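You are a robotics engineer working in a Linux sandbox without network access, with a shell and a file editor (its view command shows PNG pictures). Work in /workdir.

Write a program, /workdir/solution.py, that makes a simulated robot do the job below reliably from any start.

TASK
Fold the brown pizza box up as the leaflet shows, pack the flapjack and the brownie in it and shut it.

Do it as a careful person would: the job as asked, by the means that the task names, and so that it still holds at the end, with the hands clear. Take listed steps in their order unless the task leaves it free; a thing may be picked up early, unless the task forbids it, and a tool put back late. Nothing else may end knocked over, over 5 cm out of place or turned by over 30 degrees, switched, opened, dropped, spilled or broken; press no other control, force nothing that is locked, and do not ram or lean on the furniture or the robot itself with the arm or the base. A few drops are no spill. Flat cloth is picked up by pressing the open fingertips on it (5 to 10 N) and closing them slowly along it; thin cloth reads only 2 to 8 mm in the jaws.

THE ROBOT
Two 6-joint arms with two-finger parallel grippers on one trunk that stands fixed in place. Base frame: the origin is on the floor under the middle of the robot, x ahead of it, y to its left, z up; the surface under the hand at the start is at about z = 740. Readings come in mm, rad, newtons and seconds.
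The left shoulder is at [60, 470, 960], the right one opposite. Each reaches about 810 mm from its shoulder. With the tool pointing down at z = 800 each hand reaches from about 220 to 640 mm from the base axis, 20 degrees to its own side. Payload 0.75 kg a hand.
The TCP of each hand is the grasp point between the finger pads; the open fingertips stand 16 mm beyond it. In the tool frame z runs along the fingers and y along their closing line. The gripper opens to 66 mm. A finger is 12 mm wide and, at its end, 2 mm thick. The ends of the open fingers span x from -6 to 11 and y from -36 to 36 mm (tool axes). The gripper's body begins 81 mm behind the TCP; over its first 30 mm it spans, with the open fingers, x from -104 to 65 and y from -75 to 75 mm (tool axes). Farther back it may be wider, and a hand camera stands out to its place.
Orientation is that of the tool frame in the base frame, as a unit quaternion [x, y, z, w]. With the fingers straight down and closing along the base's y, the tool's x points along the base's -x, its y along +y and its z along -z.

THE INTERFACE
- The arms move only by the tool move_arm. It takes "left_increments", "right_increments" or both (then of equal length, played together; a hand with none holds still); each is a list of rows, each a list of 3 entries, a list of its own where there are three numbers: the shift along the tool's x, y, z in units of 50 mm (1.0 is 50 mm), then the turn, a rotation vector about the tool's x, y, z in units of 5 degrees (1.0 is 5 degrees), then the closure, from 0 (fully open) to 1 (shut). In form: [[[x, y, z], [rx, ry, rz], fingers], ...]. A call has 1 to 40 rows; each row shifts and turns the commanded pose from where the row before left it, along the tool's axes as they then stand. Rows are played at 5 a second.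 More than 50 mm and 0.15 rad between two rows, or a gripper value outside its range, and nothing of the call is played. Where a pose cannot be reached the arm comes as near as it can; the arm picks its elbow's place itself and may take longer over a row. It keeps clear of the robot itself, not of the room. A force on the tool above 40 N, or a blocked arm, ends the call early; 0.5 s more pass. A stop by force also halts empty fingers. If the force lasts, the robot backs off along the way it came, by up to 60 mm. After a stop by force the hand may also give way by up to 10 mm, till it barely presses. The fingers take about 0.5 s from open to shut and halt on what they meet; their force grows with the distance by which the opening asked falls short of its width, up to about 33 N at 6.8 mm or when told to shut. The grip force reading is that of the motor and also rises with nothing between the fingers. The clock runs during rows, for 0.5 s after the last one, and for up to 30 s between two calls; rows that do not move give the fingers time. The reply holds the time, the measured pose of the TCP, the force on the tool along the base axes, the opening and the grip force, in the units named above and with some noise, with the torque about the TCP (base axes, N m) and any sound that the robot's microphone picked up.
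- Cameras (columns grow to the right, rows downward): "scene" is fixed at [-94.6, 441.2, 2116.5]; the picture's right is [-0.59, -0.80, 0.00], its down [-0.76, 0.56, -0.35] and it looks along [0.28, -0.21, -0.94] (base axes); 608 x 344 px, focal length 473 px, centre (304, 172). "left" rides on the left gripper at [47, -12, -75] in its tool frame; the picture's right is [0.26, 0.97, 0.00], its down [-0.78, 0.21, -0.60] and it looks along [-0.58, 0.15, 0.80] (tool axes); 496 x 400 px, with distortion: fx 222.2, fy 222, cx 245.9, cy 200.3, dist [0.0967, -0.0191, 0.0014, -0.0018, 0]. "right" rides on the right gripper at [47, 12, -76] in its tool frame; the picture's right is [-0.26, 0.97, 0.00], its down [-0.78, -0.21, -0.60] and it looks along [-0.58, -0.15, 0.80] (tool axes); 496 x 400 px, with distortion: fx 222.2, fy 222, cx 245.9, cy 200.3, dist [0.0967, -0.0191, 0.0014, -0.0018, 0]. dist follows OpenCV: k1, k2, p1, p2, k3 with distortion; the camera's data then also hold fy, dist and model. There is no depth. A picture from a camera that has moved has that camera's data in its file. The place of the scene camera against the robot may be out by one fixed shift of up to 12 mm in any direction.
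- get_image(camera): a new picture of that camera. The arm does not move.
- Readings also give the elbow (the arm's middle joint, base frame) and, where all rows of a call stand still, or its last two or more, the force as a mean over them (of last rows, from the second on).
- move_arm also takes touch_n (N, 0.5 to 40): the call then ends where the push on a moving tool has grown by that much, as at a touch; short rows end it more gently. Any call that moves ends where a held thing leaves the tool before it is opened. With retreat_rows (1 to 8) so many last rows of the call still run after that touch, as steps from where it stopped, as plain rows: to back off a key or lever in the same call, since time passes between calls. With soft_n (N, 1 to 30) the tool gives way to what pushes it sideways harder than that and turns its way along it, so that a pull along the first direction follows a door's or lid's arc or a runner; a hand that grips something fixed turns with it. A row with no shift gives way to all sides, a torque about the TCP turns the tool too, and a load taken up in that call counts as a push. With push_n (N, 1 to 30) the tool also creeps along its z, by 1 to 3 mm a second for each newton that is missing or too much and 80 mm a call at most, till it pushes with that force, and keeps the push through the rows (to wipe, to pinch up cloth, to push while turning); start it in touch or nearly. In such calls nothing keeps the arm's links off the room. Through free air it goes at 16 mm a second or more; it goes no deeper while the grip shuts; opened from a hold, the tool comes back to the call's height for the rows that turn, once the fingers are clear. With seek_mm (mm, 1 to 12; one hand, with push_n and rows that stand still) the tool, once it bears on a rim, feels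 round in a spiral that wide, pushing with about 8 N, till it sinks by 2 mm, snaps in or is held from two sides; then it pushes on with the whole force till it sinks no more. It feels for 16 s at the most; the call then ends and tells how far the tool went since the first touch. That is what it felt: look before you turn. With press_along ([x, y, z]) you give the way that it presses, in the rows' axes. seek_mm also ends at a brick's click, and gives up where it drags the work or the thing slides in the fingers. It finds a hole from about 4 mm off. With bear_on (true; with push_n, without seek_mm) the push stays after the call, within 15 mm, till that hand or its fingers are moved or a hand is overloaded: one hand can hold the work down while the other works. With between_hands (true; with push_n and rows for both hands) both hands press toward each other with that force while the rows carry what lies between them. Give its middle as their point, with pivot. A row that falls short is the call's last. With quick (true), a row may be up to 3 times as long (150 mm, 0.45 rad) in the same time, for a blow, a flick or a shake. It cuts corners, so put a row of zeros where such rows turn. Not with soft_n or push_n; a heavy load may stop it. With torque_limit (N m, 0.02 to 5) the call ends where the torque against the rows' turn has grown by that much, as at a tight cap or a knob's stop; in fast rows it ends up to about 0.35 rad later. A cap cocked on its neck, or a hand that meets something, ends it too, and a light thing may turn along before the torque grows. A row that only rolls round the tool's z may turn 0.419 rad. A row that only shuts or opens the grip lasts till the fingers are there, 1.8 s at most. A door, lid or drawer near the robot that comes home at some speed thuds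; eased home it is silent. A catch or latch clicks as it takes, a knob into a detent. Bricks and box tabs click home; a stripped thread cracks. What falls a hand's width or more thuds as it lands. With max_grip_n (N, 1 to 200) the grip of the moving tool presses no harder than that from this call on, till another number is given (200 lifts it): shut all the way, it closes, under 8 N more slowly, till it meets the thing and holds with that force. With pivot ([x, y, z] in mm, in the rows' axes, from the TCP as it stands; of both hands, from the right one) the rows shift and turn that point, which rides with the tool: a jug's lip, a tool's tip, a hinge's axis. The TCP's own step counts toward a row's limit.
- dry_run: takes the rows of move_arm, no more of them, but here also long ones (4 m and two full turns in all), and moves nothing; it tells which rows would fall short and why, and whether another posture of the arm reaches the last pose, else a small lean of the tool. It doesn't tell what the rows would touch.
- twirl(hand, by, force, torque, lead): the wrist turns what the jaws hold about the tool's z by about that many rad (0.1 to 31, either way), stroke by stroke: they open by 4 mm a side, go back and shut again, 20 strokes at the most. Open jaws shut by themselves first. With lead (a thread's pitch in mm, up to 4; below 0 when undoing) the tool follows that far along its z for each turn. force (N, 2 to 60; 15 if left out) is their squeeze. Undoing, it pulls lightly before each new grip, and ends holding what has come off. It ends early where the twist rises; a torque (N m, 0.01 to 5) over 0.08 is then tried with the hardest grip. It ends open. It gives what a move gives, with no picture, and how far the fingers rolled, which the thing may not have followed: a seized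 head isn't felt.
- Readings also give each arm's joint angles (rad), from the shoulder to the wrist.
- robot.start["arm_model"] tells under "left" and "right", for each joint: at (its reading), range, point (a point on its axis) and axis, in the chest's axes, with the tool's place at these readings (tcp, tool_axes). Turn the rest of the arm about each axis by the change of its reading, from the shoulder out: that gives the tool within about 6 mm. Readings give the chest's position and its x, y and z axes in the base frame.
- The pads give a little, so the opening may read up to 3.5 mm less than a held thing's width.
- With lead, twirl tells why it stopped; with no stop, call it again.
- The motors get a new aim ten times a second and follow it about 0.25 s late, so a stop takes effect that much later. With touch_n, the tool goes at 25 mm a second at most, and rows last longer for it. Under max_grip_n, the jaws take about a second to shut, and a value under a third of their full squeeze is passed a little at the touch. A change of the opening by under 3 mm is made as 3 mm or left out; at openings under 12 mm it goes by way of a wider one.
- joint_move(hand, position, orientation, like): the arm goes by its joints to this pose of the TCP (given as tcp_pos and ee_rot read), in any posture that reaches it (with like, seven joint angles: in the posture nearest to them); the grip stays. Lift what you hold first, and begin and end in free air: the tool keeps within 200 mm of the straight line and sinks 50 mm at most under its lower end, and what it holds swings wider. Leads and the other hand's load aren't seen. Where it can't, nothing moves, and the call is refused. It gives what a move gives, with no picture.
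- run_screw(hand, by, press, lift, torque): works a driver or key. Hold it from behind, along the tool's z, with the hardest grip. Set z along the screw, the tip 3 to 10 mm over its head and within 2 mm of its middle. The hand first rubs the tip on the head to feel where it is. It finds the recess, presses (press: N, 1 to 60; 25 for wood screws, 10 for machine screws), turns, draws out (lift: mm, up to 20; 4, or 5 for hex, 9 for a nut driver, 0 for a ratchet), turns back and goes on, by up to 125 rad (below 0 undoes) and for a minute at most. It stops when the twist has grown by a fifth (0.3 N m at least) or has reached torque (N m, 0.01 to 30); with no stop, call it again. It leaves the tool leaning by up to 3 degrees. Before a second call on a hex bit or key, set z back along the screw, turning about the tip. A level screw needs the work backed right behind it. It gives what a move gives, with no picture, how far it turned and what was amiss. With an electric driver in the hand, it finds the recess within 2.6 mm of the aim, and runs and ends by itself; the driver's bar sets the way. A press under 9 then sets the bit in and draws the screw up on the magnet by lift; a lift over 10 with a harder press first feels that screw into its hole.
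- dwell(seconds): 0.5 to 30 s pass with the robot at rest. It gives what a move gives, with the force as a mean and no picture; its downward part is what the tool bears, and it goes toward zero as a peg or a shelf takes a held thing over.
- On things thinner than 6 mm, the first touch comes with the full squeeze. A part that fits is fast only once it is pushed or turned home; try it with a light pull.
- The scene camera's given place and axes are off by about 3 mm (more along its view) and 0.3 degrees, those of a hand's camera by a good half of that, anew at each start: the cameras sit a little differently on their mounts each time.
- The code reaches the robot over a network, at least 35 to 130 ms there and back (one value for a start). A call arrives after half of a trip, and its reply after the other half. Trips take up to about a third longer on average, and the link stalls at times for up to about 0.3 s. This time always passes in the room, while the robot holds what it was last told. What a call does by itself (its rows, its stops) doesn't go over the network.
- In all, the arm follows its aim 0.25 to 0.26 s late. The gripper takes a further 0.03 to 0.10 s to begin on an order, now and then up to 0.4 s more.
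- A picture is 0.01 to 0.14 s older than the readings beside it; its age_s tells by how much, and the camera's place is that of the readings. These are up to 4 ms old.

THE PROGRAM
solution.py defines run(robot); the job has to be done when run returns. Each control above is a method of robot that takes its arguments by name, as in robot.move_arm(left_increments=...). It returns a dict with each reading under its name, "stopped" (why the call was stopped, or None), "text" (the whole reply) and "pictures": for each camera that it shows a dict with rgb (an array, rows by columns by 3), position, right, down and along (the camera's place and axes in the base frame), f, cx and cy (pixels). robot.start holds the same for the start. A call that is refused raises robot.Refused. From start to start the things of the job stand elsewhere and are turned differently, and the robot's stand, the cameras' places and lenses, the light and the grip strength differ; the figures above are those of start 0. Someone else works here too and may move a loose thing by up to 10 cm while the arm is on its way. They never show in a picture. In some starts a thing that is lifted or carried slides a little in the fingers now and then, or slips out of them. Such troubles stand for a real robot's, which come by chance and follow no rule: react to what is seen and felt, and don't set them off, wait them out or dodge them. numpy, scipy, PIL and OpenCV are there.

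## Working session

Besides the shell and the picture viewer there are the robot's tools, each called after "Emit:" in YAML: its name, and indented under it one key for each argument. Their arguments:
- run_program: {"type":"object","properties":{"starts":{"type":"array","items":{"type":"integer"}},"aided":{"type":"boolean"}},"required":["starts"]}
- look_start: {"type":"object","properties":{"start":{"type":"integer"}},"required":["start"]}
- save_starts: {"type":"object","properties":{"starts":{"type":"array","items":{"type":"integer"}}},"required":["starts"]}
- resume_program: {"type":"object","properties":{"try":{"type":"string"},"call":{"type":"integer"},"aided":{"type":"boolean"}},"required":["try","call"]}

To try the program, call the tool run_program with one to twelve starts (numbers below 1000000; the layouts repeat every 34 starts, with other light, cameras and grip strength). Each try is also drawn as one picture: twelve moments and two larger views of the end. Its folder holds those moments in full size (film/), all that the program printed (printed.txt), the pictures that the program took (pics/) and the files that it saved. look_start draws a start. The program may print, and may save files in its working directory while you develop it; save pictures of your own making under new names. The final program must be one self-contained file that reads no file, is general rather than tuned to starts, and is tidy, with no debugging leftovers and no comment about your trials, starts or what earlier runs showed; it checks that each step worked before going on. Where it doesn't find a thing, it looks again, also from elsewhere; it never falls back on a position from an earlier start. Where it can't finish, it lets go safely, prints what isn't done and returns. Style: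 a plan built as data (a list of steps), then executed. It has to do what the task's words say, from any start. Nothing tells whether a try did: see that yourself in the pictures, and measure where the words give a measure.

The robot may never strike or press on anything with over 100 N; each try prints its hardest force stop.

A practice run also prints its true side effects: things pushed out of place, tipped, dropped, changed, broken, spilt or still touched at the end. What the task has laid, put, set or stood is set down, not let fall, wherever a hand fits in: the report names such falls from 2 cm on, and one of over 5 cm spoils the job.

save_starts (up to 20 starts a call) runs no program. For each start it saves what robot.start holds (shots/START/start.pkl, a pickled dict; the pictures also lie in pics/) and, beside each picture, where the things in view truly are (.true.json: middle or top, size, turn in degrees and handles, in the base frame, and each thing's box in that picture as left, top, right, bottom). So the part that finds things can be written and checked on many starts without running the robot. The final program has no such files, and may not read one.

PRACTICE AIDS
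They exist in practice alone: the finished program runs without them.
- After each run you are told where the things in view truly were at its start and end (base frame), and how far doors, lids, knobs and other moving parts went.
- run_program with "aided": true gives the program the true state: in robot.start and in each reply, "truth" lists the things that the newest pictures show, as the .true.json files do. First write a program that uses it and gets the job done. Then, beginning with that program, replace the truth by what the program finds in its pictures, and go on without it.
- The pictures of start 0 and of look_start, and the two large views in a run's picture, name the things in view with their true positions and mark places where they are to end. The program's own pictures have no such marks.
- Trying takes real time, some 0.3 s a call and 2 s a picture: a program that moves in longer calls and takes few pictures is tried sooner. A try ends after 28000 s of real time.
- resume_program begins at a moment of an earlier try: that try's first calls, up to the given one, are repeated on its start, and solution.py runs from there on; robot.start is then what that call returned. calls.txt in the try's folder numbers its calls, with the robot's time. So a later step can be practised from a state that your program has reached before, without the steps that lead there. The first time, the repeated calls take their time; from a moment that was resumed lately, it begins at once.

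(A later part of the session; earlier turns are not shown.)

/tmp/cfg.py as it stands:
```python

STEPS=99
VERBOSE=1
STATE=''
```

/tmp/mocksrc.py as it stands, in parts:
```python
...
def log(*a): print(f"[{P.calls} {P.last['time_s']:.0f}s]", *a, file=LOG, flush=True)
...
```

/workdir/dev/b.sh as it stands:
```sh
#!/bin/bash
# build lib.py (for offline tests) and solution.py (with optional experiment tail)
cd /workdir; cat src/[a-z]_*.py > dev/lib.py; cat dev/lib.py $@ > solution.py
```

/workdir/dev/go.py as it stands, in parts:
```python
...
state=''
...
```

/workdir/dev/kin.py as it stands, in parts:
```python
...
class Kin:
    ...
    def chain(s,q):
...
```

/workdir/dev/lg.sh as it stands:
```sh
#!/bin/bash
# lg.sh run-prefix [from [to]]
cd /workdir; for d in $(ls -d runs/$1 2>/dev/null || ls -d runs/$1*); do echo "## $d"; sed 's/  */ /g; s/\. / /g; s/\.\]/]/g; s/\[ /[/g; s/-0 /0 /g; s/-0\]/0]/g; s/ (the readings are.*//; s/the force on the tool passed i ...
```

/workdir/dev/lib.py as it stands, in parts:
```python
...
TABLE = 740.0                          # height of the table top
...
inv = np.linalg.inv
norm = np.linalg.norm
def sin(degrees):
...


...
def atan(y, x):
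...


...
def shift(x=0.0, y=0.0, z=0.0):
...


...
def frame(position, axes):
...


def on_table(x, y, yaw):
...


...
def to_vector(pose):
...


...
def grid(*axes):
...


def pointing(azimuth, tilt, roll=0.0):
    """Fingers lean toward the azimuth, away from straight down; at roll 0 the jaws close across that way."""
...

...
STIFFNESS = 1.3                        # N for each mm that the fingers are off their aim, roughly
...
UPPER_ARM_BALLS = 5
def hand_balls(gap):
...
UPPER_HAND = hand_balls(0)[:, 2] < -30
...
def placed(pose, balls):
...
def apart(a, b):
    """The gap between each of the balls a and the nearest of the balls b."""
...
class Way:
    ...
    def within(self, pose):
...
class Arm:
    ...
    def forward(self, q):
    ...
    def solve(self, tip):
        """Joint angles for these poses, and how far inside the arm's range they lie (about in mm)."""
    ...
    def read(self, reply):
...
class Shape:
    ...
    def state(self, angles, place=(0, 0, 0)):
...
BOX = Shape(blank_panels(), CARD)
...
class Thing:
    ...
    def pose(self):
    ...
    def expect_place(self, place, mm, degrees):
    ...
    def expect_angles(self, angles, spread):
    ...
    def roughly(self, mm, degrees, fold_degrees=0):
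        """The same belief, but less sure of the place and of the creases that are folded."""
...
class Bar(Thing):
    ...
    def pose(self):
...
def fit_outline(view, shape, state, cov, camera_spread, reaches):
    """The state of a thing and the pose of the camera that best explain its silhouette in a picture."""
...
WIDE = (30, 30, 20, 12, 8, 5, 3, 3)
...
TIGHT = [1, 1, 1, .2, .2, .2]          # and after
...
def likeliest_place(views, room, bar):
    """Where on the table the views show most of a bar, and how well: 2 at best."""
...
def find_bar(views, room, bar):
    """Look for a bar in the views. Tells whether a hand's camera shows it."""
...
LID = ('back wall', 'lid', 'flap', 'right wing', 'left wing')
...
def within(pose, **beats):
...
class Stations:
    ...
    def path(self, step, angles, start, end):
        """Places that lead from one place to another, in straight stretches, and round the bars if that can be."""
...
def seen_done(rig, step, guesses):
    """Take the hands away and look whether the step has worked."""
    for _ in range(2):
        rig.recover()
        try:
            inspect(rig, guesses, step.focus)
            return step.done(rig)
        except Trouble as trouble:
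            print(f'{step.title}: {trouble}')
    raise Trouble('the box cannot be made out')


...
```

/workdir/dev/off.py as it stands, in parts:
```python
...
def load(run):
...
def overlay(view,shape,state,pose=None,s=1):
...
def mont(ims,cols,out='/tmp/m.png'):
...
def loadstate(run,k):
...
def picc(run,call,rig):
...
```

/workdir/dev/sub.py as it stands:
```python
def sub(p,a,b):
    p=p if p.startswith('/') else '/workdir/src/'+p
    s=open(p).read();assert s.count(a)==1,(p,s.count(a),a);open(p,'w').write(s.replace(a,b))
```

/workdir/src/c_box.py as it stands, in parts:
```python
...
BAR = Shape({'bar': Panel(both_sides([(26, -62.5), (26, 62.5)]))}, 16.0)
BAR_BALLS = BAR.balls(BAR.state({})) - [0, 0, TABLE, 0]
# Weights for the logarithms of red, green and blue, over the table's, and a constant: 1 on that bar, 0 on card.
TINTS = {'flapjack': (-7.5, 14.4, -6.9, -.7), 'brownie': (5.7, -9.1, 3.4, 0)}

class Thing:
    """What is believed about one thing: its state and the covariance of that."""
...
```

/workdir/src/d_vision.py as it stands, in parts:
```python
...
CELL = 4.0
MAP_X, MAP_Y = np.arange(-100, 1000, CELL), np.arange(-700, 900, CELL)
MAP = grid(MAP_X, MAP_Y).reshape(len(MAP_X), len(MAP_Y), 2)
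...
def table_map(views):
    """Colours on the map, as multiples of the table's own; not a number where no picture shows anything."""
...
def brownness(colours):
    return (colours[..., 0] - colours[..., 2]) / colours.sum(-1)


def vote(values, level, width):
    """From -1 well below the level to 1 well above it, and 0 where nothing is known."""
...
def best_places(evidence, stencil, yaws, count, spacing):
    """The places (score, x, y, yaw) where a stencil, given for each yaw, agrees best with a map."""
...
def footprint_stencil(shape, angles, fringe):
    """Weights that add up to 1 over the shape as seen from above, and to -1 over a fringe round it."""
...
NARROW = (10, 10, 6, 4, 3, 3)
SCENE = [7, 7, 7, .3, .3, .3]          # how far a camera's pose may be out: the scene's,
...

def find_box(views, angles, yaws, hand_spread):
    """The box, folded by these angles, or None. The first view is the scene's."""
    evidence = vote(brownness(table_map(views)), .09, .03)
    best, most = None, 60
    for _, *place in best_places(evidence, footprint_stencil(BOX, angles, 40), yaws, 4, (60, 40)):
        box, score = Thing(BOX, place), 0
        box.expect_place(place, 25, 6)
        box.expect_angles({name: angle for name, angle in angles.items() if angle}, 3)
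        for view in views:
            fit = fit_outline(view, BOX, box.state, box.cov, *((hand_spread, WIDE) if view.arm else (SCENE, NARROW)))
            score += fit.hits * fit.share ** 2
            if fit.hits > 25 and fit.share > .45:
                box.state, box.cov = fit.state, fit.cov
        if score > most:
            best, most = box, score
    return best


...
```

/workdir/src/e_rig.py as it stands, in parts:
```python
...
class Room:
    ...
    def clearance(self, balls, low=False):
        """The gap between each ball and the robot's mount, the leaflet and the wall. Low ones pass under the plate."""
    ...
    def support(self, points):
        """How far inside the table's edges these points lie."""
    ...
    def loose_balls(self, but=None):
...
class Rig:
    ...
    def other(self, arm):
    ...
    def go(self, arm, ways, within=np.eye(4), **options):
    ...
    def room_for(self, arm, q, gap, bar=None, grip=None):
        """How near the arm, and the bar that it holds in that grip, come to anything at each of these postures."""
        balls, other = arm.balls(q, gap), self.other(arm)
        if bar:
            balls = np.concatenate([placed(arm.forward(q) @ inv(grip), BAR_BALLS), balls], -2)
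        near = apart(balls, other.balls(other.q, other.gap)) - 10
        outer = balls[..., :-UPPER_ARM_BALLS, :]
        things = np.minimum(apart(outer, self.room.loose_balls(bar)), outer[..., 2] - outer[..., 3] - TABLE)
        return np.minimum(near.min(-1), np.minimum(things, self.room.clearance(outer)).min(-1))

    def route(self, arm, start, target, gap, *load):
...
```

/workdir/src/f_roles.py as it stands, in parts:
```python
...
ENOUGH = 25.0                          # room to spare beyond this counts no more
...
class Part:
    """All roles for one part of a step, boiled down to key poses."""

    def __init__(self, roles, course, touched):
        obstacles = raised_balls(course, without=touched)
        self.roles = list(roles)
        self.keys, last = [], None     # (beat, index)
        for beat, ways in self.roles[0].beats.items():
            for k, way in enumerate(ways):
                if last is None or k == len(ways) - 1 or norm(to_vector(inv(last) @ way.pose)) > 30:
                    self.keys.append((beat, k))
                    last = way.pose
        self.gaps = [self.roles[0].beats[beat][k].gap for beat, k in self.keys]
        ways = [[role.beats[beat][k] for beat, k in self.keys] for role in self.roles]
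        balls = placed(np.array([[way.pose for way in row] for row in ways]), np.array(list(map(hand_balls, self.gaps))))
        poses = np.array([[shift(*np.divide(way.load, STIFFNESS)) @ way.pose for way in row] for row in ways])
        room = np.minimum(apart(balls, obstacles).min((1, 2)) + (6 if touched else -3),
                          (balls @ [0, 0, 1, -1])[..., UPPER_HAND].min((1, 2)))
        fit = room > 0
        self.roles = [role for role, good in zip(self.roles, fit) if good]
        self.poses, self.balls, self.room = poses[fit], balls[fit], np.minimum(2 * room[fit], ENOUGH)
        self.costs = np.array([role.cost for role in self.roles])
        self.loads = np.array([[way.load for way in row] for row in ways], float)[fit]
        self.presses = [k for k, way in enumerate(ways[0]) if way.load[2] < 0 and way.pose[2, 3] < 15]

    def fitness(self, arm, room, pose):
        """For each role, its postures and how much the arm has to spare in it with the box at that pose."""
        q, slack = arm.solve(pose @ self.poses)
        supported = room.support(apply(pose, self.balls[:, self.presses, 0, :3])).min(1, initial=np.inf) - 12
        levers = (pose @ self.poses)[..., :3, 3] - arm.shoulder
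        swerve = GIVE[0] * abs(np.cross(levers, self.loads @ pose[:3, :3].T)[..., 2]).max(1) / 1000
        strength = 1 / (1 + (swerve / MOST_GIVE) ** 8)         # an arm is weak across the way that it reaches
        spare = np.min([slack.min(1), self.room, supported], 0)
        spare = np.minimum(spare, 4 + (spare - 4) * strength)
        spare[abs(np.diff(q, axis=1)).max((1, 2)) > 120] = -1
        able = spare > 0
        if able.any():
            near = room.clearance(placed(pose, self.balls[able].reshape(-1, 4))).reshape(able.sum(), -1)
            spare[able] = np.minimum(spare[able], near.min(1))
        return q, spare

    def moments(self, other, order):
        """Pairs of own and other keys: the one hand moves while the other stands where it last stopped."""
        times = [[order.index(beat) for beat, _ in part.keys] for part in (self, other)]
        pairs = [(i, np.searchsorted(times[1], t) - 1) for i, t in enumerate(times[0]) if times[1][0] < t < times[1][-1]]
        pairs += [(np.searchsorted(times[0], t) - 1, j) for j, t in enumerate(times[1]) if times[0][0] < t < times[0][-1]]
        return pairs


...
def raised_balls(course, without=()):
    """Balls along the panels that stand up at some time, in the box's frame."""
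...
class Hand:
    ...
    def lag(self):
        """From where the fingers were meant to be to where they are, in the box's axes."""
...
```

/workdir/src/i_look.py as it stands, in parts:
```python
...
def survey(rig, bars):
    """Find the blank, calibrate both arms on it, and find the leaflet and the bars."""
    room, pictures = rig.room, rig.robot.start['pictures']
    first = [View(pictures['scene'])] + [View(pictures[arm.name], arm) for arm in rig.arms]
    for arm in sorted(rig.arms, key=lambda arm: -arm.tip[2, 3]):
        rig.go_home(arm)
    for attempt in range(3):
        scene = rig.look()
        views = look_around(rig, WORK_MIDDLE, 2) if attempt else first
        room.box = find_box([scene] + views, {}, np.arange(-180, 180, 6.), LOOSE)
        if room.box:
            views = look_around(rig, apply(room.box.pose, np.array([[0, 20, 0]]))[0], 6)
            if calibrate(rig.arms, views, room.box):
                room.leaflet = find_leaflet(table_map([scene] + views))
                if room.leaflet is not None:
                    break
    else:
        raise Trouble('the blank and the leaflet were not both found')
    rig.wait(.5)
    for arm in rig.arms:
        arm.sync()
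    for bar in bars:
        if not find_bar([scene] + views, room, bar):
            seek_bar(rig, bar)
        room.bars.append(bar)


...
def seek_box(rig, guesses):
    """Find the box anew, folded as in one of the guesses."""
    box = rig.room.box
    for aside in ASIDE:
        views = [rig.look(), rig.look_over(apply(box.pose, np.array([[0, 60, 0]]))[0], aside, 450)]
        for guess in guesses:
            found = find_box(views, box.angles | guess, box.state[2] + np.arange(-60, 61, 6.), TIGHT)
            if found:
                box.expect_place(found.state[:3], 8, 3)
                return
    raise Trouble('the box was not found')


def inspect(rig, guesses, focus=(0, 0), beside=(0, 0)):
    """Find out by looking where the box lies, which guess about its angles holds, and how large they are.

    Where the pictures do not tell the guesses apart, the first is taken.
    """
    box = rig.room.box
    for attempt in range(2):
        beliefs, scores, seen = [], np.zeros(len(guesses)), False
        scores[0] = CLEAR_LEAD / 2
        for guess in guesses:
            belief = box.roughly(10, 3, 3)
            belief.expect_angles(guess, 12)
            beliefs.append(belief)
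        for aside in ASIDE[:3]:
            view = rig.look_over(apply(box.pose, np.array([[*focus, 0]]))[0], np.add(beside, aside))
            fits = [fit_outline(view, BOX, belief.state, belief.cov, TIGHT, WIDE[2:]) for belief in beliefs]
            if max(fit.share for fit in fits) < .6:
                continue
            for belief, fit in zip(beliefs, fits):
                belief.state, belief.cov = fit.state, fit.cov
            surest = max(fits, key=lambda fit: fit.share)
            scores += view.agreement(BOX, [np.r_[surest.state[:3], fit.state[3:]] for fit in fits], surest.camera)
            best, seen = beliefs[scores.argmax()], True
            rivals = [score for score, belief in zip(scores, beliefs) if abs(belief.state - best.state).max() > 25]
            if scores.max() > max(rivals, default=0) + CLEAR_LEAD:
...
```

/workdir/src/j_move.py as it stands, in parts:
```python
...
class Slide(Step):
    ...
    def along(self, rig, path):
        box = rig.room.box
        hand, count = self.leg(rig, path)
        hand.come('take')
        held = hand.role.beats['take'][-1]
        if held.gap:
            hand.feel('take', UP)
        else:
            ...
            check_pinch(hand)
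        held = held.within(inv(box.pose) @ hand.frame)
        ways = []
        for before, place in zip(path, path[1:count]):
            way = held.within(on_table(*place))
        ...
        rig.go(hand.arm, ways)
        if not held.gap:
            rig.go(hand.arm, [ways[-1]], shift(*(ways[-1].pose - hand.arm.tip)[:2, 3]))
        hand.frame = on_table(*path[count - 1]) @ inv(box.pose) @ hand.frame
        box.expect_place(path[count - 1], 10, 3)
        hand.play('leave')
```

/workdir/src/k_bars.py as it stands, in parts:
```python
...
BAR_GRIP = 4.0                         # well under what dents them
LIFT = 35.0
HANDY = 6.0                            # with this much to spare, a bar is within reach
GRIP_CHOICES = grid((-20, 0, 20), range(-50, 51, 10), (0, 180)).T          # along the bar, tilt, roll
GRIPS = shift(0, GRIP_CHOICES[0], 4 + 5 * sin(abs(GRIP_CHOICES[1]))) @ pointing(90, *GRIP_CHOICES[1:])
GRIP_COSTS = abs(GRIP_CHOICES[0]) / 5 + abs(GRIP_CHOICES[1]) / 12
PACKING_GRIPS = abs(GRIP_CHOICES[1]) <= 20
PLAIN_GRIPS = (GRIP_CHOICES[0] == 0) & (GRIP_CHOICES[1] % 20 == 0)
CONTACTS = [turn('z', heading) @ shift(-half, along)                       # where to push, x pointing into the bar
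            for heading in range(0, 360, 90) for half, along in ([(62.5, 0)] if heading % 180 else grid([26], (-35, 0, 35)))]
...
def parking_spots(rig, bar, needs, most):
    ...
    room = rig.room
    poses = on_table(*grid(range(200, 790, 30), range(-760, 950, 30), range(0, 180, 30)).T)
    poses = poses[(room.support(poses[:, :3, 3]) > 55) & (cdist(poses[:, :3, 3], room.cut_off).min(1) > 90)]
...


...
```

```bash
cd /workdir; n=$(grep -n "== 12" runs/077_start50/log.txt | cut -d: -f1); W=200 dev/lg.sh 077_start50 $((n-2)) 700 | grep -v " take lag\| leave lag" | cut -c1-190 | head -90
```

```text
## runs/077_start50
[407 1208s] sync left [1 -4 -8 1 0 0]
[409 1211s] inspect err [-1 -2 0] rb:92/89 lb:92/89 WT:76/80 | BW=27
[409 1211s] == 12 pack the flapjack
[409 1211s] cast left spare 14 at [442 -6 -11]
[411 1221s] l confirm [289 -106 29] 
[413 1223s] l confirm [289 -106 29] 
[416 1229s] took w50.8 f2.7 fz=774 ftilt=25
[421 1241s] laid x=533 y=219 yaw=-5 fx=444 fy=35 fz=748 fyaw=-102 ftilt=0
[431 1267s] seek_box
[438 1282s] inspect err [-1 -2 0] rb:92/88 lb:92/88 WT:74/80 | 
[446 1306s] l confirm [441 33 78] 
[448 1308s] l confirm [442 33 78] 
[451 1314s] took w50.2 f4.4 fx=446 fz=784
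[456 1324s] laid fx=290 fy=202 fz=748 fyaw=-30
[457 1324s] l confirm [289 201 150] 
[458 1328s] park at [289 201 150] False 
[458 1328s] slide [532 217 -5] -> [460 60 -11]
[460 1336s] l confirm err [-3 -2 0] rb:92/88 lb:92/88 WT:74/80 
[464 1346s] slid to [460 60 -11] 
[468 1357s] inspect err [-2 -1 0] rb:92/88 lb:92/88 WT:73/80 | 
[468 1357s] cast left spare 24 at [461 60 -12]
[470 1362s] l confirm [289 201 150] 
[472 1364s] l confirm [289 202 150] 
[475 1370s] took w50.2 f4.0 fz=783
[480 1381s] laid fx=471 fy=98 fz=751 fyaw=-102
[484 1393s] inspect err [-2 0 0] rb:92/88 lb:92/88 WT:71/80 | 
[487 1401s] == 13 pack the brownie
[487 1401s] cast left spare 13 at [461 61 -11]
[488 1409s] sync left [0 -4 -8 1 0 0]
[490 1409s] l confirm [621 651 29] 
[492 1411s] l confirm [621 651 29] 
[495 1418s] took w46.2 f3.0 bx=622 bz=781
[501 1438s] laid bx=460 by=33 bz=751 byaw=-102
[505 1455s] inspect err [-2 -1 0] rb:92/88 lb:92/88 WT:70/80 | 
[508 1464s] == 14 shut the lid
[508 1464s] cast left spare 21 at [461 60 -11]
[510 1468s] r confirm err [-3 -2 0] rb:92/88 lb:92/88 WT:70/80 
[513 1488s] l raise lag[6 4 2] F[-3 2 0] w0 BW=90 LID=21
[515 1495s] r free lag[2 -2 -1] F[3 2 0] w26 
[516 1498s] l lower lag[3 1 4] F[1 1 1] w0 LID=61
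[518 1502s] r confirm err [-3 -2 0] WT:70/80 
[519 1504s] r catch lag[2 0 1] F[-1 -2 1] w53 BW=88 LID=66 FL=74
[520 1508s] l block lag[4 2 2] F[-2 0 1] w0 
[521 1509s] r curl lag[0 -3 -7] F[2 1 0] w39 LID=74 FL=96
[521 1509s] TROUBLE in play: the right hand cannot reach 
[529 1534s] inspect err [-1 -1 0] rb:92/89 lb:92/89 WT:69/80 BW:53/49 LID:33/40 | BW=49 LID=40 FL=64 y=55 fy=94 by=30
[529 1534s] cast left spare 21 at [460 54 -12]
[531 1539s] r confirm err [-2 -1 0] rb:92/89 lb:92/89 WT:69/80 BW:53/49 LID:33/40 
[534 1552s] l raise lag[0 1 2] F[-2 1 0] w0 BW=68 LID=48
[536 1559s] r free lag[1 -1 -2] F[1 3 0] w26 
[537 1563s] l lower lag[5 4 13] F[0 3 9] w0 rb=91 BW=74 LID=55 x=454 y=8 fx=463 fy=50 bx=452 by=-15
[539 1567s] r confirm err [13 54 1] rb:92/89 lb:92/89 WT:69/80 BW:90/72 LID:62/54 FL:63/54 rb=89 FL=54 x=446 y=3 yaw=-16 fx=460 fy=46 fyaw=-105 bx=445 by=-18 byaw=-106
[540 1569s] r catch lag[9 -4 -2] F[0 -6 1] w52 BW=67 FL=154
[541 1573s] l block lag[-1 -2 2] F[0 0 -2] w0 BW=47 LID=39 FL=79 x=444 fx=458
[542 1574s] r curl lag[-7 0 -9] F[2 3 0] w39 
[543 1577s] r tuck lag[-3 -1 -7] F[-2 -3 1] w66 H[1 -6 5] [1 -1 -1] 
[544 1579s] r press lag[-3 -5 -14] F[0 0 1] w66 
[546 1589s] r off lag[0 0 0] F[-1 -4 0] w66 
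[557 1617s] inspect err [13 50 0] LS:94/91 rb:92/88 lb:92/89 WT:69/80 BW:51/47 LID:52/39 FL:61/79 | 
[557 1617s] cast left spare 14 at [457 52 -16]
[559 1623s] TROUBLE in confirm: a thing is not where it was 
[566 1644s] inspect err [12 48 0] LS:94/91 rb:92/88 lb:92/89 FW:87/90 WT:69/80 LID:54/39 FL:60/79 | 
[566 1644s] cast left spare 13 at [456 50 -16]
[568 1650s] TROUBLE in confirm: a thing is not where it was 
[575 1671s] inspect err [11 44 0] LS:94/91 rb:92/88 lb:92/89 FW:86/90 WT:69/80 LID:54/39 FL:61/79 | 
FAILED Traceback (most recent call last):
 File "solution.py", line 2552, in run
 carry_out(rig, stations, plan); plan.pop(0)
 ~~~~~~~~~^^^^^^^^^^^^^^^^^^^^^
 File "solution.py", line 2424, in carry_out
 raise Trouble(f'could not {step.title}')
<run_path>.Trouble: could not shut the lid

[576 1671s] end 
```

```bash
cd /workdir; grep get_image runs/077_start50/calls.txt | tail -14; cat > /tmp/t.py <<'E'
from off import *
rig,plan=loadstate('077_start50',14)
box=rig.room.box
calls=[int(l.split()[0]) for l in open('runs/077_start50/calls.txt') if 'get_image' in l]
ims=[]
for c in [c for c in calls if 547<c<570]:
    v=picc('077_start50',c,rig)
    if v.arm is None: continue
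    out=[]
    for name,place,ang in (('wrong',(457,52,-16),{'back wall':51,'lid':52,'flap':61}),('true',(444,3,-16),{'back wall':47,'lid':39,'flap':79}),('true-flap',(444,3,-16),{'back wall':47,'lid':39,'flap':61})):
        b=box.roughly(10,3,3);b.expect_place(place,10,3);b.expect_angles(ang,12)
        f=fit_outline(v,BOX,b.state,b.cov,TIGHT,WIDE[2:])
        out.append(f'{name} {f.hits}/{f.due}={f.share:.2f} {f.state[:3]}')
        if name!='true-flap': ims.append(overlay(v,BOX,f.state,f.camera))
    print(c,*out,sep=' | ')
mont(ims[:8],4)
E
./py /tmp/t.py
```

```text
510 1468.5 s get_image
518 1502.0 s get_image
528 1530.0 s get_image
531 1539.5 s get_image
539 1567.0 s get_image
553 1606.0 s get_image
556 1613.5 s get_image
559 1622.9 s get_image
562 1632.8 s get_image
565 1641.0 s get_image
568 1650.4 s get_image
571 1659.9 s get_image
574 1667.7 s get_image
576 1671.5 s get_image
553 | wrong 84/145=0.58 [460.4  58.4 -16.3] | true 125/132=0.95 [442.5   2.2 -16.3] | true-flap 124/132=0.94 [443.1   3.5 -16.3]
556 | wrong 152/259=0.59 [455.7  46.6 -16.3] | true 298/302=0.99 [444.1   0.6 -16.1] | true-flap 299/303=0.99 [444.1   0.6 -16.1]
559 | wrong 10/86=0.12 [456.5  46.9 -15.5] | true 44/97=0.45 [441.5  -1.9 -16.4] | true-flap 50/103=0.49 [441.3  -1.4 -16.7]
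562 | wrong 123/197=0.62 [460.1  60.4 -16.2] | true 233/234=1.00 [442.9   2.4 -16.2] | true-flap 233/234=1.00 [443.    2.4 -16.2]
565 | wrong 147/253=0.58 [456.5  51.  -16.4] | true 293/295=0.99 [443.4   0.6 -16.2] | true-flap 293/295=0.99 [443.4   0.6 -16.2]
568 | wrong 11/93=0.12 [456.5  46.7 -15.7] | true 50/101=0.50 [441.4  -1.5 -16.7] | true-flap 44/102=0.43 [442.   -2.2 -16. ]
```

```bash
cd /workdir; cat > /tmp/t.py <<'E'
from off import *
for s in range(50,62):
    run=f'077_start{s}';out=[]
    calls=[int(l.split()[0]) for l in open(f'runs/{run}/calls.txt') if 'get_image' in l]
    for k in range(1,16):
        try: d=pickle.load(open(f'runs/{run}/state{k}.pkl','rb'))
        except: break
        rig,plan=loadstate(run,k);c=max(x for x in calls if x<=d['calls'])
        v=picc(run,c,rig);b=rig.room.box.roughly(10,3,3)
        f=fit_outline(v,BOX,b.state,b.cov,TIGHT,WIDE[2:]);out.append(f'{f.share:.2f}')
    print(s,*out)
E
./py /tmp/t.py
```

```text
50 0.84 1.00 0.86 0.99 0.98 0.94 0.95 0.93 0.99 0.97 0.94 0.94 0.95 0.96
51 0.92 0.98 0.97 0.98 0.97 0.98 0.96 0.98 0.99 0.98 0.97 0.98 0.97 0.98 0.97
52 0.99 0.90 0.84 0.93 0.94 0.91 0.90 0.93 0.99 0.92 0.95 0.83 0.90 0.87 0.94
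53 0.92 0.94 0.95 0.88 0.99 0.91 0.93 0.94 0.98 0.99 0.99 0.91 0.92 0.91 0.90
54 0.93 0.95 0.82 0.89 0.93 0.91 0.90 0.93 0.98 0.91 0.90 0.90 0.91 0.88 0.93
55 0.92 0.95 0.94 0.94 0.95 0.92 0.95 0.95 1.00 0.93 0.95 0.90 0.90 0.90 0.94
56 0.82 0.94 0.93 0.96 1.00 0.95 0.95 0.95 0.99 0.93 0.95 0.93 0.95 0.92 0.94
57 0.93 0.97 0.97 0.95 0.95 0.93 0.92 0.91 1.00 0.98 0.94 0.90 0.95 0.93 0.93
58 0.93 0.94 0.91 0.93 0.95 0.91 0.89 0.91 0.99 0.93 0.99 0.93 0.89 0.89 1.00
59 0.99 0.95 0.95 0.92 0.94 0.90 0.92 0.94 0.99 0.96 0.93 0.84 0.85 0.89 0.93
60 0.98 0.96 0.99 0.92 0.91 0.92 0.96 0.96 0.97 0.85 0.96 0.90 0.93 0.93 0.94
61 1.00 0.98 0.99 0.95 0.97 0.96 0.92 0.97 0.99 0.97 0.97 0.92 0.97
```

```bash
cd /workdir; W=230 dev/lg.sh 077_start61 1 700 | grep -v " take lag\| leave lag" | tail -24 | cut -c1-230; grep -h -B3 -A3 "held thing left" runs/06[49]_start*/log.txt runs/07[07]_start*/log.txt | grep -A4 -B1 took | cut -c1-200 | head -30
```

```text
[446 1244s] laid fx=395 fy=129 fz=751 fyaw=104
[450 1258s] inspect err [-4 -4 0] rb:93/89 WT:66/80 LID:2/-1 | 
[453 1264s] == 13 pack the brownie
[453 1264s] cast left spare 25 at [401 91 14]
[456 1279s] l confirm [201 922 -60] 
[458 1280s] l confirm [202 923 -60] 
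[461 1288s] STOPPED stopped in row 5 (left hand): the held thing left the tool; the commanded pose is now the measured one
[461 1288s] TROUBLE in take_bar: stopped in row 5 (left hand): the held thing left the tool; the commanded pose is now the measured one by=930 byaw=-66
[468 1309s] inspect err [-5 -5 0] rb:93/89 WT:65/80 | 
[493 1372s] TROUBLE in seek_bar: the brownie was not found 
[496 1379s] inspect err [-5 -4 0] rb:94/89 WT:64/80 | 
[521 1441s] TROUBLE in seek_bar: the brownie was not found 
[524 1448s] inspect err [-5 -4 0] rb:93/89 WT:63/80 | 
[549 1510s] TROUBLE in seek_bar: the brownie was not found 
[552 1517s] inspect err [-5 -3 0] rb:93/89 WT:63/80 | 
FAILED Traceback (most recent call last):
 File "solution.py", line 2552, in run
 carry_out(rig, stations, plan); plan.pop(0)
 ~~~~~~~~~^^^^^^^^^^^^^^^^^^^^^
 File "solution.py", line 2424, in carry_out
 raise Trouble(f'could not {step.title}')
<run_path>.Trouble: could not pack the brownie

[559 1530s] end 
[68 199s]    l confirm [588.  52.  27.] 
[71 205s]   took w46.2 f3.2 bx=583 by=58 bz=776 btilt=2
[73 220s]   STOPPED stopped in row 26 (left hand): the held thing left the tool; the commanded pose is now the measured one
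[73 220s]   TROUBLE in lay_bar: stopped in row 26 (left hand): the held thing left the tool; the commanded pose is now the measured one bx=620 bz=748 byaw=177 btilt=0
[79 234s]   inspect err [ 2. -3.  0.]  | 
[83 243s]   seek_bar [622.  56.  -3.] 
--
[53 168s]    l confirm [654. 117.  78.] 
[56 175s]   took w46.9 f2.8 bx=653 by=122 bz=761 btilt=12
[57 178s]   STOPPED stopped in row 4 (left hand): the held thing left the tool; the commanded pose is now the measured one
[57 178s]   TROUBLE in lay_bar: stopped in row 4 (left hand): the held thing left the tool; the commanded pose is now the measured one bx=649 bz=748 btilt=0
[60 190s]    sync left [ 3.  1. -9.  1. -2. -0.]
[63 195s]   inspect err [-3. -0. -0.]  | 
--
[53 181s]    r confirm [ 501. -157.   54.] 
[56 188s]   took w45.9 f3.2 bz=783 btilt=5
[58 191s]   STOPPED stopped in row 3 (right hand): the held thing left the tool; the commanded pose is now the measured one
[58 191s]   TROUBLE in lay_bar: stopped in row 3 (right hand): the held thing left the tool; the commanded pose is now the measured one x=398 y=297 yaw=-7 bx=385 by=19 bz=748 byaw=-154 btilt=0
[70 216s]   seek_box
[77 227s]   inspect err [-1. -2. -0.]  | 
--
[438 1176s]    l confirm [254. 779. -61.] 
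[441 1183s]   took w46.9 f3.3 by=776 bz=764 btilt=15
[442 1184s]   STOPPED stopped in row 5 (left hand): the held thing left the tool; the commanded pose is now the measured one
[442 1184s]   TROUBLE in lay_bar: stopped in row 5 (left hand): the held thing left the tool; the commanded pose is now the measured one bx=283 by=773 bz=748 byaw=112 btilt=0
[448 1198s]   inspect err [-4.  1. -0.] rb:94/89 lb:95/88 WT:66/81 | 
[458 1217s]   seek_bar [280. 777. -68.] 
--
[68 179s]    r confirm [ 287. -124.   30.] 
[71 185s]   took w47.7 f2.3 by=-136 bz=766 btilt=17
```

```bash
cd /workdir; cat > /tmp/t.py <<'E'
from off import *
import re,os
rows=[]
for d in sorted(glob.glob('runs/069_start*')+glob.glob('runs/07[07]_start*')):
    run=d[5:];L=open(d+'/log.txt').read().splitlines()
    if not os.path.exists(d+'/state0.pkl'): continue
    rig,_=loadstate(run,0)
    for i,l in enumerate(L):
        if 'took' in l or 'TROUBLE in take_bar' in l:
            j=max(k for k in range(i) if 'confirm' in L[k]);c=int(L[j][1:].split()[0])
            m=re.search(r'confirm \[([^\]]*)\]',L[j])
            if not m: continue
            place=np.array(m[1].split(),float);v=picc(run,c,rig);tip=inv(on_table(*place))@v.pose@inv(v.arm.camera)
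            t=re.search(r'tilt=(\d+)',l);nxt=' '.join(L[i:i+3])
            rows.append((round(tip[1,3]),round(atan(tip[1,2],-tip[2,2])),re.sub(r'.*took ','',l)[:11],int(t[1]) if t else 0,'LEFT' if 'left the tool' in nxt else '',run))
rows.sort(key=lambda r:(abs(r[0])>10,r[3]))
print(len(rows))
for r in rows:
    if r[3] or r[4] or abs(r[0])>10: print(*r)
print([ (r[1]) for r in rows if abs(r[0])<=10 and not r[3]])
E
./py /tmp/t.py
```

```text
111
1 -10 [416 1179s] 0 LEFT 077_start55
-3 -10 [450 1286s] 0 LEFT 077_start59
-2 0 [461 1288s] 0 LEFT 077_start61
-23 20 w47.2 f2.5  0  069_start34
24 -20 w46.6 f2.5  0  069_start35
-21 9 w45.6 f4.6  0  069_start36
-22 -10 w50.3 f4.2  0  069_start38
-22 0 w45.6 f4.7  0  069_start43
24 -20 w45.6 f5.1  0  070_start40
-23 0 w50.4 f4.2  0  070_start42
25 -19 w45.2 f4.5  0  070_start42
21 -20 w50.3 f4.6  0  070_start44
-21 40 w46.0 f4.3  0  070_start44
-19 20 w50.4 f3.2  0  070_start45
-21 -30 w46.4 f3.2  0  070_start47
-17 -9 w46.5 f2.8  0  070_start48
-19 -10 w46.4 f3.1  0  070_start48
-23 10 w44.2 f5.5  0  070_start48
-20 -50 w50.9 f2.7  0  070_start49
-21 -20 w50.2 f4.4  0  077_start50
-20 20 w46.3 f3.4  0  077_start51
-20 19 w46.1 f3.9  0  077_start51
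-21 -10 w50.5 f5.8  0  077_start52
-20 -1 w44.6 f5.8  0  077_start52
-18 -30 w46.5 f3.4  0  077_start52
20 -20 w44.6 f5.7  0  077_start52
-21 -30 w50.7 f3.3  0  077_start53
-22 10 w47.2 f2.8  0  077_start53
-16 0 w46.6 f3.5  0  077_start54
25 -30 w50.2 f3.8  0  077_start55
-22 10 [42 140s]   0 LEFT 077_start56
-20 10 w44.0 f5.5  0  077_start56
-20 50 w45.1 f4.8  0  077_start57
-19 -10 w47.2 f3.1  0  077_start60
-21 -10 w50.9 f3.2  0  077_start61
23 -30 w50.6 f3.9  2  069_start35
23 -29 w46.2 f3.2  2 LEFT 069_start38
-21 0 w50.2 f4.2  2  077_start50
26 -19 w49.9 f5.2  2  077_start59
-20 30 w46.8 f4.0  3  069_start34
-18 -30 w50.8 f2.9  3  077_start52
-20 0 w50.5 f2.8  4  077_start60
-19 10 w51.0 f2.3  5  069_start36
-21 0 w45.9 f3.2  5 LEFT 077_start50
-18 -40 w50.3 f4.4  7  070_start44
-20 -20 w50.2 f3.8  7  077_start58
-21 30 w50.9 f2.8  9  077_start61
-20 0 w50.9 f2.7  11  069_start43
20 -30 w46.9 f2.8  12 LEFT 070_start41
17 -21 w46.9 f3.3  15 LEFT 077_start52
20 -30 w48.2 f2.0  17  070_start42
-21 30 w47.7 f2.3  17 LEFT 077_start60
-24 9 w50.9 f2.5  18  077_start61
21 -10 w50.8 f2.7  25  077_start50
[-20, -30, -10, 20, 10, -20, -10, 10, 20, -20, 10, -20, 10, -40, 30, -30, -30, -30, 0, -30, -30, -30, 10, 30, 40, 30, -10, -30, 30, 20, -40, -10, -10, -10, -31, 10, -30, 10, 10, -20, -10, -10, -20, 20, 20, -30, -20, -30, -20, -20, 19, -20, -29, -30, -10, -10, 30, -10, 10, 0]
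```

```bash
cd /workdir; for s in 55 59 56; do grep -B3 -A9 "TROUBLE in take_bar" runs/077_start$s/log.txt | cut -c1-210; echo; done; sed -n 455,463p runs/077_start61/calls.txt
```

```text
[411 1171s]    l confirm [260. 741.  29.] 
[413 1172s]    l confirm [261. 741.  29.] 
[416 1179s]   STOPPED stopped in row 5 (left hand): the held thing left the tool; the commanded pose is now the measured one
[416 1179s]   TROUBLE in take_bar: stopped in row 5 (left hand): the held thing left the tool; the commanded pose is now the measured one fyaw=-153
[422 1197s]   inspect err [-1.  4.  1.] rb:93/88 lb:94/89 WT:62/80 | 
[432 1216s]   seek_bar [262. 741.  28.] 
[432 1216s]   cast left spare 24 at [380.  92.  14.]
[434 1225s]    l confirm [261. 741.  28.] 
[436 1226s]    l confirm [261. 741.  28.] 
[439 1233s]   took w50.2 f4.4 fz=783
[444 1248s]   laid fx=368 fy=123 fz=751 fyaw=103
[448 1258s]   inspect err [-1.  4.  1.] rb:94/88 lb:94/89 WT:61/80 | 
[451 1264s] == 13 pack the brownie

[445 1278s]    l confirm [257. 802.  59.] 
[447 1280s]    l confirm [257. 802.  59.] 
[450 1286s]   STOPPED stopped in row 5 (left hand): the held thing left the tool; the commanded pose is now the measured one
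[450 1286s]   TROUBLE in take_bar: stopped in row 5 (left hand): the held thing left the tool; the commanded pose is now the measured one bx=251 by=799
[457 1306s]   inspect err [ 4. -2.  0.] rb:93/86 lb:90/85 WT:65/80 | 
[467 1326s]   seek_bar [255. 799.  58.] 
[467 1326s]   cast left spare 24 at [382.  87.  10.]
[469 1337s]    l confirm [255. 800.  58.] 
[471 1339s]    l confirm [255. 800.  58.] 
[474 1345s]   took w47.2 f2.8 bx=249 bz=783
[476 1357s]    sync left [14. -6.  4. -0. -0.  1.]
[480 1364s]   laid fy=121 bx=388 by=60 bz=751 byaw=101
[484 1374s]   inspect err [ 4. -2.  0.] rb:93/86 lb:90/85 WT:65/80 | 

[37 129s]    r confirm [ 406. -269.   59.] 
[39 130s]    r confirm [ 406. -269.   58.] 
[42 140s]   STOPPED stopped in row 5 (right hand): the held thing left the tool; the commanded pose is now the measured one
[42 140s]   TROUBLE in take_bar: stopped in row 5 (right hand): the held thing left the tool; the commanded pose is now the measured one 
[48 153s]   inspect err [-0.  1.  0.]  | 
[52 158s]   seek_bar [ 407. -271.   59.] 
[54 167s]    r confirm [ 407. -270.   59.] 
[56 168s]    r confirm [ 407. -270.   59.] 
[59 175s]   took w44.0 f5.5 bx=406 by=-271 bz=783
[64 183s]   laid bx=318 by=-462 bz=748
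[65 183s]    r confirm [ 322. -459.   60.] 
[66 186s]   park at [ 322. -459.   60.] False 
[66 186s]   slide [312.  11.  31.] -> [360.  60.  23.]

455 1278.7 s move_arm
456 1278.8 s get_image
457 1279.9 s move_arm
458 1280.0 s get_image
459 1281.4 s move_arm
460 1284.5 s move_arm
461 1287.8 s move_arm
462 1289.4 s move_arm
463 1291.6 s move_arm
```

```bash
cd /workdir; cp -r src /tmp/src_before9; cat > /tmp/e.py <<'E'
from sub import sub
# all waypoints count for reach
sub('f_roles.py', '''        obstacles = raised_balls(course, without=touched)
        self.roles = list(roles)
        self.keys, last = [], None     # (beat, index)
        for beat, ways in self.roles[0].beats.items():
            for k, way in enumerate(ways):
                if last is None or k == len(ways) - 1 or norm(to_vector(inv(last) @ way.pose)) > 30:
                    self.keys.append((beat, k))
                    last = way.pose
        self.gaps = [self.roles[0].beats[beat][k].gap for beat, k in self.keys]
        ways = [[role.beats[beat][k] for beat, k in self.keys] for role in self.roles]
        balls = placed(np.array([[way.pose for way in row] for row in ways]), np.array(list(map(hand_balls, self.gaps))))
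        poses = np.array([[shift(*np.divide(way.load, STIFFNESS)) @ way.pose for way in row] for row in ways])
        room = np.minimum(apart(balls, obstacles).min((1, 2)) + (6 if touched else -3),
                          (balls @ [0, 0, 1, -1])[..., UPPER_HAND].min((1, 2)))
        fit = room > 0
        self.roles = [role for role, good in zip(self.roles, fit) if good]
        self.poses, self.balls, self.room = poses[fit], balls[fit], np.minimum(2 * room[fit], ENOUGH)
        self.costs = np.array([role.cost for role in self.roles])
        self.loads = np.array([[way.load for way in row] for row in ways], float)[fit]
        self.presses = [k for k, way in enumerate(ways[0]) if way.load[2] < 0 and way.pose[2, 3] < 15]
''', '''        roles = list(roles)
        ways = [list(itertools.chain(*role.beats.values())) for role in roles]
        poses = np.array([[way.pose for way in row] for row in ways])
        loads = np.array([[way.load for way in row] for row in ways], float)
        beats = [beat for beat, own in roles[0].beats.items() for _ in own]
        self.keys = [0]                # the waypoints at which it is checked that nothing is in the way
        for k in range(1, len(beats)):
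            if beats[k] not in beats[k + 1:] or norm(to_vector(inv(poses[0, self.keys[-1]]) @ poses[0, k])) > 30:
                self.keys.append(k)
        self.beats = [beats[k] for k in self.keys]
        self.presses = (loads[0, self.keys, 2] < 0) & (poses[0, self.keys, 2, 3] < 15)
        balls = placed(poses[:, self.keys], np.array([hand_balls(ways[0][k].gap) for k in self.keys]))
        room = np.minimum(apart(balls, raised_balls(course, touched)).min((1, 2)) + (6 if touched else -3),
                          (balls @ [0, 0, 1, -1])[..., UPPER_HAND].min((1, 2)))
        poses[..., :3, 3] += loads / STIFFNESS
        fit = room > 0
        self.roles = list(itertools.compress(roles, fit))
        self.poses, self.loads, self.balls = poses[fit], loads[fit], balls[fit]
        self.room, self.costs = np.minimum(2 * room[fit], ENOUGH), np.array([role.cost for role in self.roles])
''')
sub('f_roles.py', '''"""All roles for one part of a step, boiled down to key poses."""''', '''"""All roles for one part of a step in which the hand keeps clear of the box."""''')
sub('f_roles.py', '''        q, slack = arm.solve(pose @ self.poses)
        supported''', '''        poses = pose @ self.poses
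        q, slack = arm.solve(poses)
        supported''')
sub('f_roles.py', "levers = (pose @ self.poses)[..., :3, 3] - arm.shoulder", "levers = poses[..., :3, 3] - arm.shoulder")
sub('f_roles.py', "        return q, spare\n", "        return q[:, self.keys], spare\n")
sub('f_roles.py', '''its postures and how much''', '''its key postures and how much''')
sub('f_roles.py', "[[order.index(beat) for beat, _ in part.keys] for part in (self, other)]", "[[order.index(beat) for beat in part.beats] for part in (self, other)]")
# grips in the middle only
sub('k_bars.py', '''LIFT = 35.0
HANDY = 6.0                            # with this much to spare, a bar is within reach
GRIP_CHOICES = grid((-20, 0, 20), range(-50, 51, 10), (0, 180)).T          # along the bar, tilt, roll
GRIPS = shift(0, GRIP_CHOICES[0], 4 + 5 * sin(abs(GRIP_CHOICES[1]))) @ pointing(90, *GRIP_CHOICES[1:])
GRIP_COSTS = abs(GRIP_CHOICES[0]) / 5 + abs(GRIP_CHOICES[1]) / 12
PACKING_GRIPS = abs(GRIP_CHOICES[1]) <= 20
PLAIN_GRIPS = (GRIP_CHOICES[0] == 0) & (GRIP_CHOICES[1] % 20 == 0)
''', '''LIFT = 42.0
HANDY = 6.0                            # with this much to spare, a bar is within reach
# Held so lightly, a bar droops unless it is taken by its middle.
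GRIP_TILTS, GRIP_ROLLS = grid(range(-50, 51, 10), (0, 180)).T
GRIPS = shift(0, 6 * sin(GRIP_TILTS), 4 + 5 * sin(abs(GRIP_TILTS))) @ pointing(90, GRIP_TILTS, GRIP_ROLLS)
GRIP_COSTS = abs(GRIP_TILTS) / 12
PACKING_GRIPS = abs(GRIP_TILTS) <= 20
PLAIN_GRIPS = GRIP_TILTS % 20 == 0
''')
sub('c_box.py', '''BAR_BALLS = BAR.balls(BAR.state({})) - [0, 0, TABLE, 0]
''', '''BAR_BALLS = BAR.balls(BAR.state({})) - [0, 0, TABLE, 0]
CARRIED_BALLS = np.vstack([BAR_BALLS, BAR_BALLS - abs(BAR_BALLS[:, 1:2]) * [0, 0, .25, 0]])     # an end may droop
''')
sub('e_rig.py', '''        balls, other = arm.balls(q, gap), self.other(arm)
        if bar:
            balls = np.concatenate([placed(arm.forward(q) @ inv(grip), BAR_BALLS), balls], -2)
        near = apart(balls, other.balls(other.q, other.gap)) - 10
        outer = balls[..., :-UPPER_ARM_BALLS, :]
        things = np.minimum(apart(outer, self.room.loose_balls(bar)), outer[..., 2] - outer[..., 3] - TABLE)
        return np.minimum(near.min(-1), np.minimum(things, self.room.clearance(outer)).min(-1))
''', '''        balls, other, caught = arm.balls(q, gap), self.other(arm), np.inf
        if bar:
            carried = arm.forward(q) @ inv(grip)
            balls = np.concatenate([placed(carried, CARRIED_BALLS), balls], -2)
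            caught = np.maximum(self.room.support(carried[:, :3, 3]) - 25, 0)      # by the table, should it slip
        near = np.minimum(caught, apart(balls, other.balls(other.q, other.gap)).min(-1) - 10)
        outer = balls[..., :-UPPER_ARM_BALLS, :]
        things = np.minimum(apart(outer, self.room.loose_balls(bar)), outer[..., 2] - outer[..., 3] - TABLE)
        return np.minimum(near, np.minimum(things, self.room.clearance(outer)).min(-1))
''')
sub('d_vision.py', "np.arange(-100, 1000, CELL), np.arange(-700, 900, CELL)", "np.arange(-100, 1100, CELL), np.arange(-700, 1150, CELL)")
sub('d_vision.py', "/ colours.sum(-1)", "/ (colours.sum(-1) + 1e-6)")
sub('k_bars.py', "range(-760, 950, 30)", "range(-610, 950, 30)")
# box search
sub('d_vision.py', '''def find_box(views, angles, yaws, hand_spread):
    """The box, folded by these angles, or None. The first view is the scene's."""
    evidence = vote(brownness(table_map(views)), .09, .03)
    best, most = None, 60
    for _, *place in best_places(evidence, footprint_stencil(BOX, angles, 40), yaws, 4, (60, 40)):
        box, score = Thing(BOX, place), 0
        box.expect_place(place, 25, 6)
        box.expect_angles({name: angle for name, angle in angles.items() if angle}, 3)
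        for view in views:
            fit = fit_outline(view, BOX, box.state, box.cov, *((hand_spread, WIDE) if view.arm else (SCENE, NARROW)))
            score += fit.hits * fit.share ** 2
            if fit.hits > 25 and fit.share > .45:
                box.state, box.cov = fit.state, fit.cov
        if score > most:
            best, most = box, score
    return best
''', '''def find_box(views, guesses, yaws, hand_spread):
    """The box, folded by one of these sets of angles, or None. The first view is the scene's."""
    evidence = vote(brownness(table_map(views)), .09, .03)
    best, most = None, 60
    for angles in guesses:
        for _, *place in best_places(evidence, footprint_stencil(BOX, angles, 40), yaws, 4, (60, 40)):
            box, score = Thing(BOX, place), 0
            box.expect_place(place, 25, 6)
            box.expect_angles({name: angle for name, angle in angles.items() if angle}, 3)
            for view in views:
                search = (hand_spread, WIDE) if view.arm else (SCENE, NARROW)
                fit = fit_outline(view, BOX, box.state, box.cov, *search)
                score += fit.hits * fit.share ** 2
                if fit.hits > 25 and fit.share > .45:
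                    box.state, box.cov = fit.state, fit.cov
            if score > most:
                best, most = box, score
    return best
''')
sub('i_look.py', "find_box([scene] + views, {}, np", "find_box([scene] + views, [{}], np")
sub('i_look.py', '''        for guess in guesses:
            found = find_box(views, box.angles | guess, box.state[2] + np.arange(-60, 61, 6.), TIGHT)
            if found:
                box.expect_place(found.state[:3], 8, 3)
                return
''', '''        yaws = box.state[2] + np.arange(-60, 61, 6.)
        found = find_box(views, [box.angles | guess for guess in guesses], yaws, TIGHT)
        if found:
            return box.expect_place(found.state[:3], 8, 3)
''')
sub('i_look.py', "    for attempt in range(2):\n        beliefs", "    for attempt, least_share in enumerate((.72, .6)):\n        beliefs")
sub('i_look.py', "for fit in fits) < .6:", "for fit in fits) < least_share:")
# slide: close the loop on the arm's reading for both kinds of hold
sub('j_move.py', '''        held = held.within(inv(box.pose) @ hand.frame)
        ways = []
''', '''        held, lag = held.within(inv(box.pose) @ hand.frame), hand.lag
        ways = []
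''')
sub('j_move.py', '''        if not held.gap:
            rig.go(hand.arm, [ways[-1]], shift(*(ways[-1].pose - hand.arm.tip)[:2, 3]))
        hand.frame = on_table(*path[count - 1]) @ inv(box.pose) @ hand.frame
''', '''        hand.frame = on_table(*path[count - 1]) @ inv(box.pose) @ hand.frame
        goal, onward = ways[-1].pose[:2, 3] + hand.frame[:2, :2] @ lag[:2], np.zeros(2)
        for _ in range(3):
            short = goal - hand.arm.tip[:2, 3]
            if norm(short) > 2:
                onward += short.clip(-10, 10)
                rig.go(hand.arm, [replace(ways[-1], pace=5)], shift(*onward))
''')
E
./py /tmp/e.py; sed -n 34,70p src/j_move.py
```

```text
            for role, own in zip(part.roles, spare.T):
                count = max((own > 3).sum(), min((own > 0).sum(), 3))
                options.append((count, min(own[count - 1], 15) - role.cost, arm, role))
        count, _, arm, role = max(options, key=lambda option: option[:2])
        if count < 2:
            raise Trouble('no hand can move the box')
        return Hand(rig, arm, role), count

    def along(self, rig, path):
        box = rig.room.box
        hand, count = self.leg(rig, path)
        hand.come('take')
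        held = hand.role.beats['take'][-1]
        if held.gap:
            hand.feel('take', UP)
        else:
            hand.play('take')
            check_pinch(hand)
        held, lag = held.within(inv(box.pose) @ hand.frame), hand.lag
        ways = []
        for before, place in zip(path, path[1:count]):
            way = held.within(on_table(*place))
            heading = unit((way.pose - on_table(*before) @ held.pose)[:3, 3])
            ways.append(replace(way, load=way.load - .3 * way.load[2] * heading, pace=16))
        rig.go(hand.arm, ways)
        hand.frame = on_table(*path[count - 1]) @ inv(box.pose) @ hand.frame
        goal, onward = ways[-1].pose[:2, 3] + hand.frame[:2, :2] @ lag[:2], np.zeros(2)
        for _ in range(3):
            short = goal - hand.arm.tip[:2, 3]
            if norm(short) > 2:
                onward += short.clip(-10, 10)
                rig.go(hand.arm, [replace(ways[-1], pace=5)], shift(*onward))
        box.expect_place(path[count - 1], 10, 3)
        hand.play('leave')
```

```bash
cd /workdir; cat > /tmp/e.py <<'E'
from sub import sub
sub('j_move.py', '''        for _ in range(3):
            short = goal - hand.arm.tip[:2, 3]
            if norm(short) > 2:
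                onward += short.clip(-10, 10)
                rig.go''', '''        for _ in range(2):
            short = goal - hand.arm.tip[:2, 3]
            if norm(short) > 2:
                onward = (onward + short) / max(1, norm(onward + short) / 12)
                rig.go''')
E
./py /tmp/e.py; dev/b.sh; cat > /tmp/t.py <<'E'
from off import *
rig,plan=loadstate('077_start50',14)
box=rig.room.box;box.state[:3]=(457,52,-16)
step=plan[0];guesses=([{}]+step.mishaps+step.course[-1:])[::-1]
for c in (553,556,565):
    t=time.time()
    f=find_box([picc('077_start50',576,rig),picc('077_start50',c,rig)],[box.angles|g for g in guesses],box.state[2]+np.arange(-60,61,6.),TIGHT)
    print(c,f.state[:3],{k:round(v) for k,v in f.angles.items() if k in LID},time.time()-t)
rig,plan=loadstate('077_start61',13)
b=rig.room.bars[0];b.lost=True
calls=[int(l.split()[0]) for l in open('runs/077_start61/calls.txt') if 'get_image' in l]
for c in [c for c in calls if 468<c<494]:
    v=picc('077_start61',c,rig);b.lost=True;print(c,v.arm and v.arm.name,likeliest_place([v],rig.room,b),find_bar([v],rig.room,b),b.state[:3])
E
./py /tmp/t.py; cat dev/mockall.sh
```

```text
553 [446.3  -5.6 -16.4] {'back wall': 44, 'lid': 41, 'flap': 68, 'right wing': 96, 'left wing': 95} 4.941289186477661
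556 [442.6  -3.1 -16.2] {'back wall': 45, 'lid': 41, 'flap': 69, 'right wing': 97, 'left wing': 95} 5.087303400039673
565 [442.5  -1.8 -16.3] {'back wall': 45, 'lid': 41, 'flap': 70, 'right wing': 97, 'left wing': 95} 4.701456308364868
470 left ([np.float64(384.0), np.float64(-8.0), np.float64(-78.0)], np.float32(0.60537773)) False [201.  922.2 -60.1]
473 left ([np.float64(476.0), np.float64(16.0), np.float64(-78.0)], np.float32(0.69558895)) False [201.  922.2 -60.1]
475 None ([np.float64(196.0), np.float64(952.0), np.float64(-66.0)], np.float32(1.0417866)) False [201.  922.2 -60.1]
477 left ([np.float64(204.0), np.float64(932.0), np.float64(-66.0)], np.float32(1.2731279)) True [200.5 928.4 -66.4]
480 left ([np.float64(384.0), np.float64(-8.0), np.float64(-72.0)], np.float32(0.6606648)) False [200.5 928.4 -66.4]
483 left ([np.float64(292.0), np.float64(524.0), np.float64(-24.0)], np.float32(0.6769216)) False [200.5 928.4 -66.4]
486 left ([np.float64(988.0), np.float64(268.0), np.float64(42.0)], np.float32(0.5129568)) False [200.5 928.4 -66.4]
489 left ([np.float64(308.0), np.float64(888.0), np.float64(-30.0)], np.float32(0.53789365)) False [200.5 928.4 -66.4]
492 left ([np.float64(548.0), np.float64(-224.0), np.float64(-48.0)], np.float32(0.5129568)) False [200.5 928.4 -66.4]
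#!/bin/bash
# mockall.sh layouts... : two at a time, results in /tmp/mockall.txt
cd /workdir; : > /tmp/mockall.txt
printf '%s\n' "$@" | OMP_NUM_THREADS=1 OPENBLAS_NUM_THREADS=1 xargs -P2 -n1 sh -c './py dev/mock.py $0 >> /tmp/mockall.txt 2>&1'
```

```bash
cd /workdir; python3 dev/go.py 99 1; cp solution.py /tmp/mocksrc.py; time SRC=/tmp/mocksrc.py dev/mockall.sh 28 29 31 32 11 13; cat /tmp/mockall.txt | cut -c1-220
```

```text
29 done cpu 91 robot 1015s calls 362 slide 5 park 1 nudge 0 TROUBLE 0
28 done cpu 135 robot 1035s calls 375 slide 5 park 2 nudge 0 TROUBLE 0
31 done cpu 86 robot 1060s calls 387 slide 7 park 2 nudge 0 TROUBLE 0
32 done cpu 75 robot 1077s calls 390 slide 7 park 2 nudge 0 TROUBLE 0
11 done cpu 86 robot 1164s calls 413 slide 8 park 3 nudge 1 TROUBLE 0
13 done cpu 86 robot 1130s calls 413 slide 8 park 3 nudge 2 TROUBLE 0
real	4m56.781s
user	8m59.656s
sys	0m14.145s
```

```bash
cd /workdir; SRC=/tmp/mocksrc.py nohup dev/mockall.sh 0 1 2 3 4 5 6 7 8 9 10 12 14 15 16 17 18 19 20 21 22 23 24 25 26 27 30 33 >/dev/null 2>&1 &
```

```text
(no output)
```

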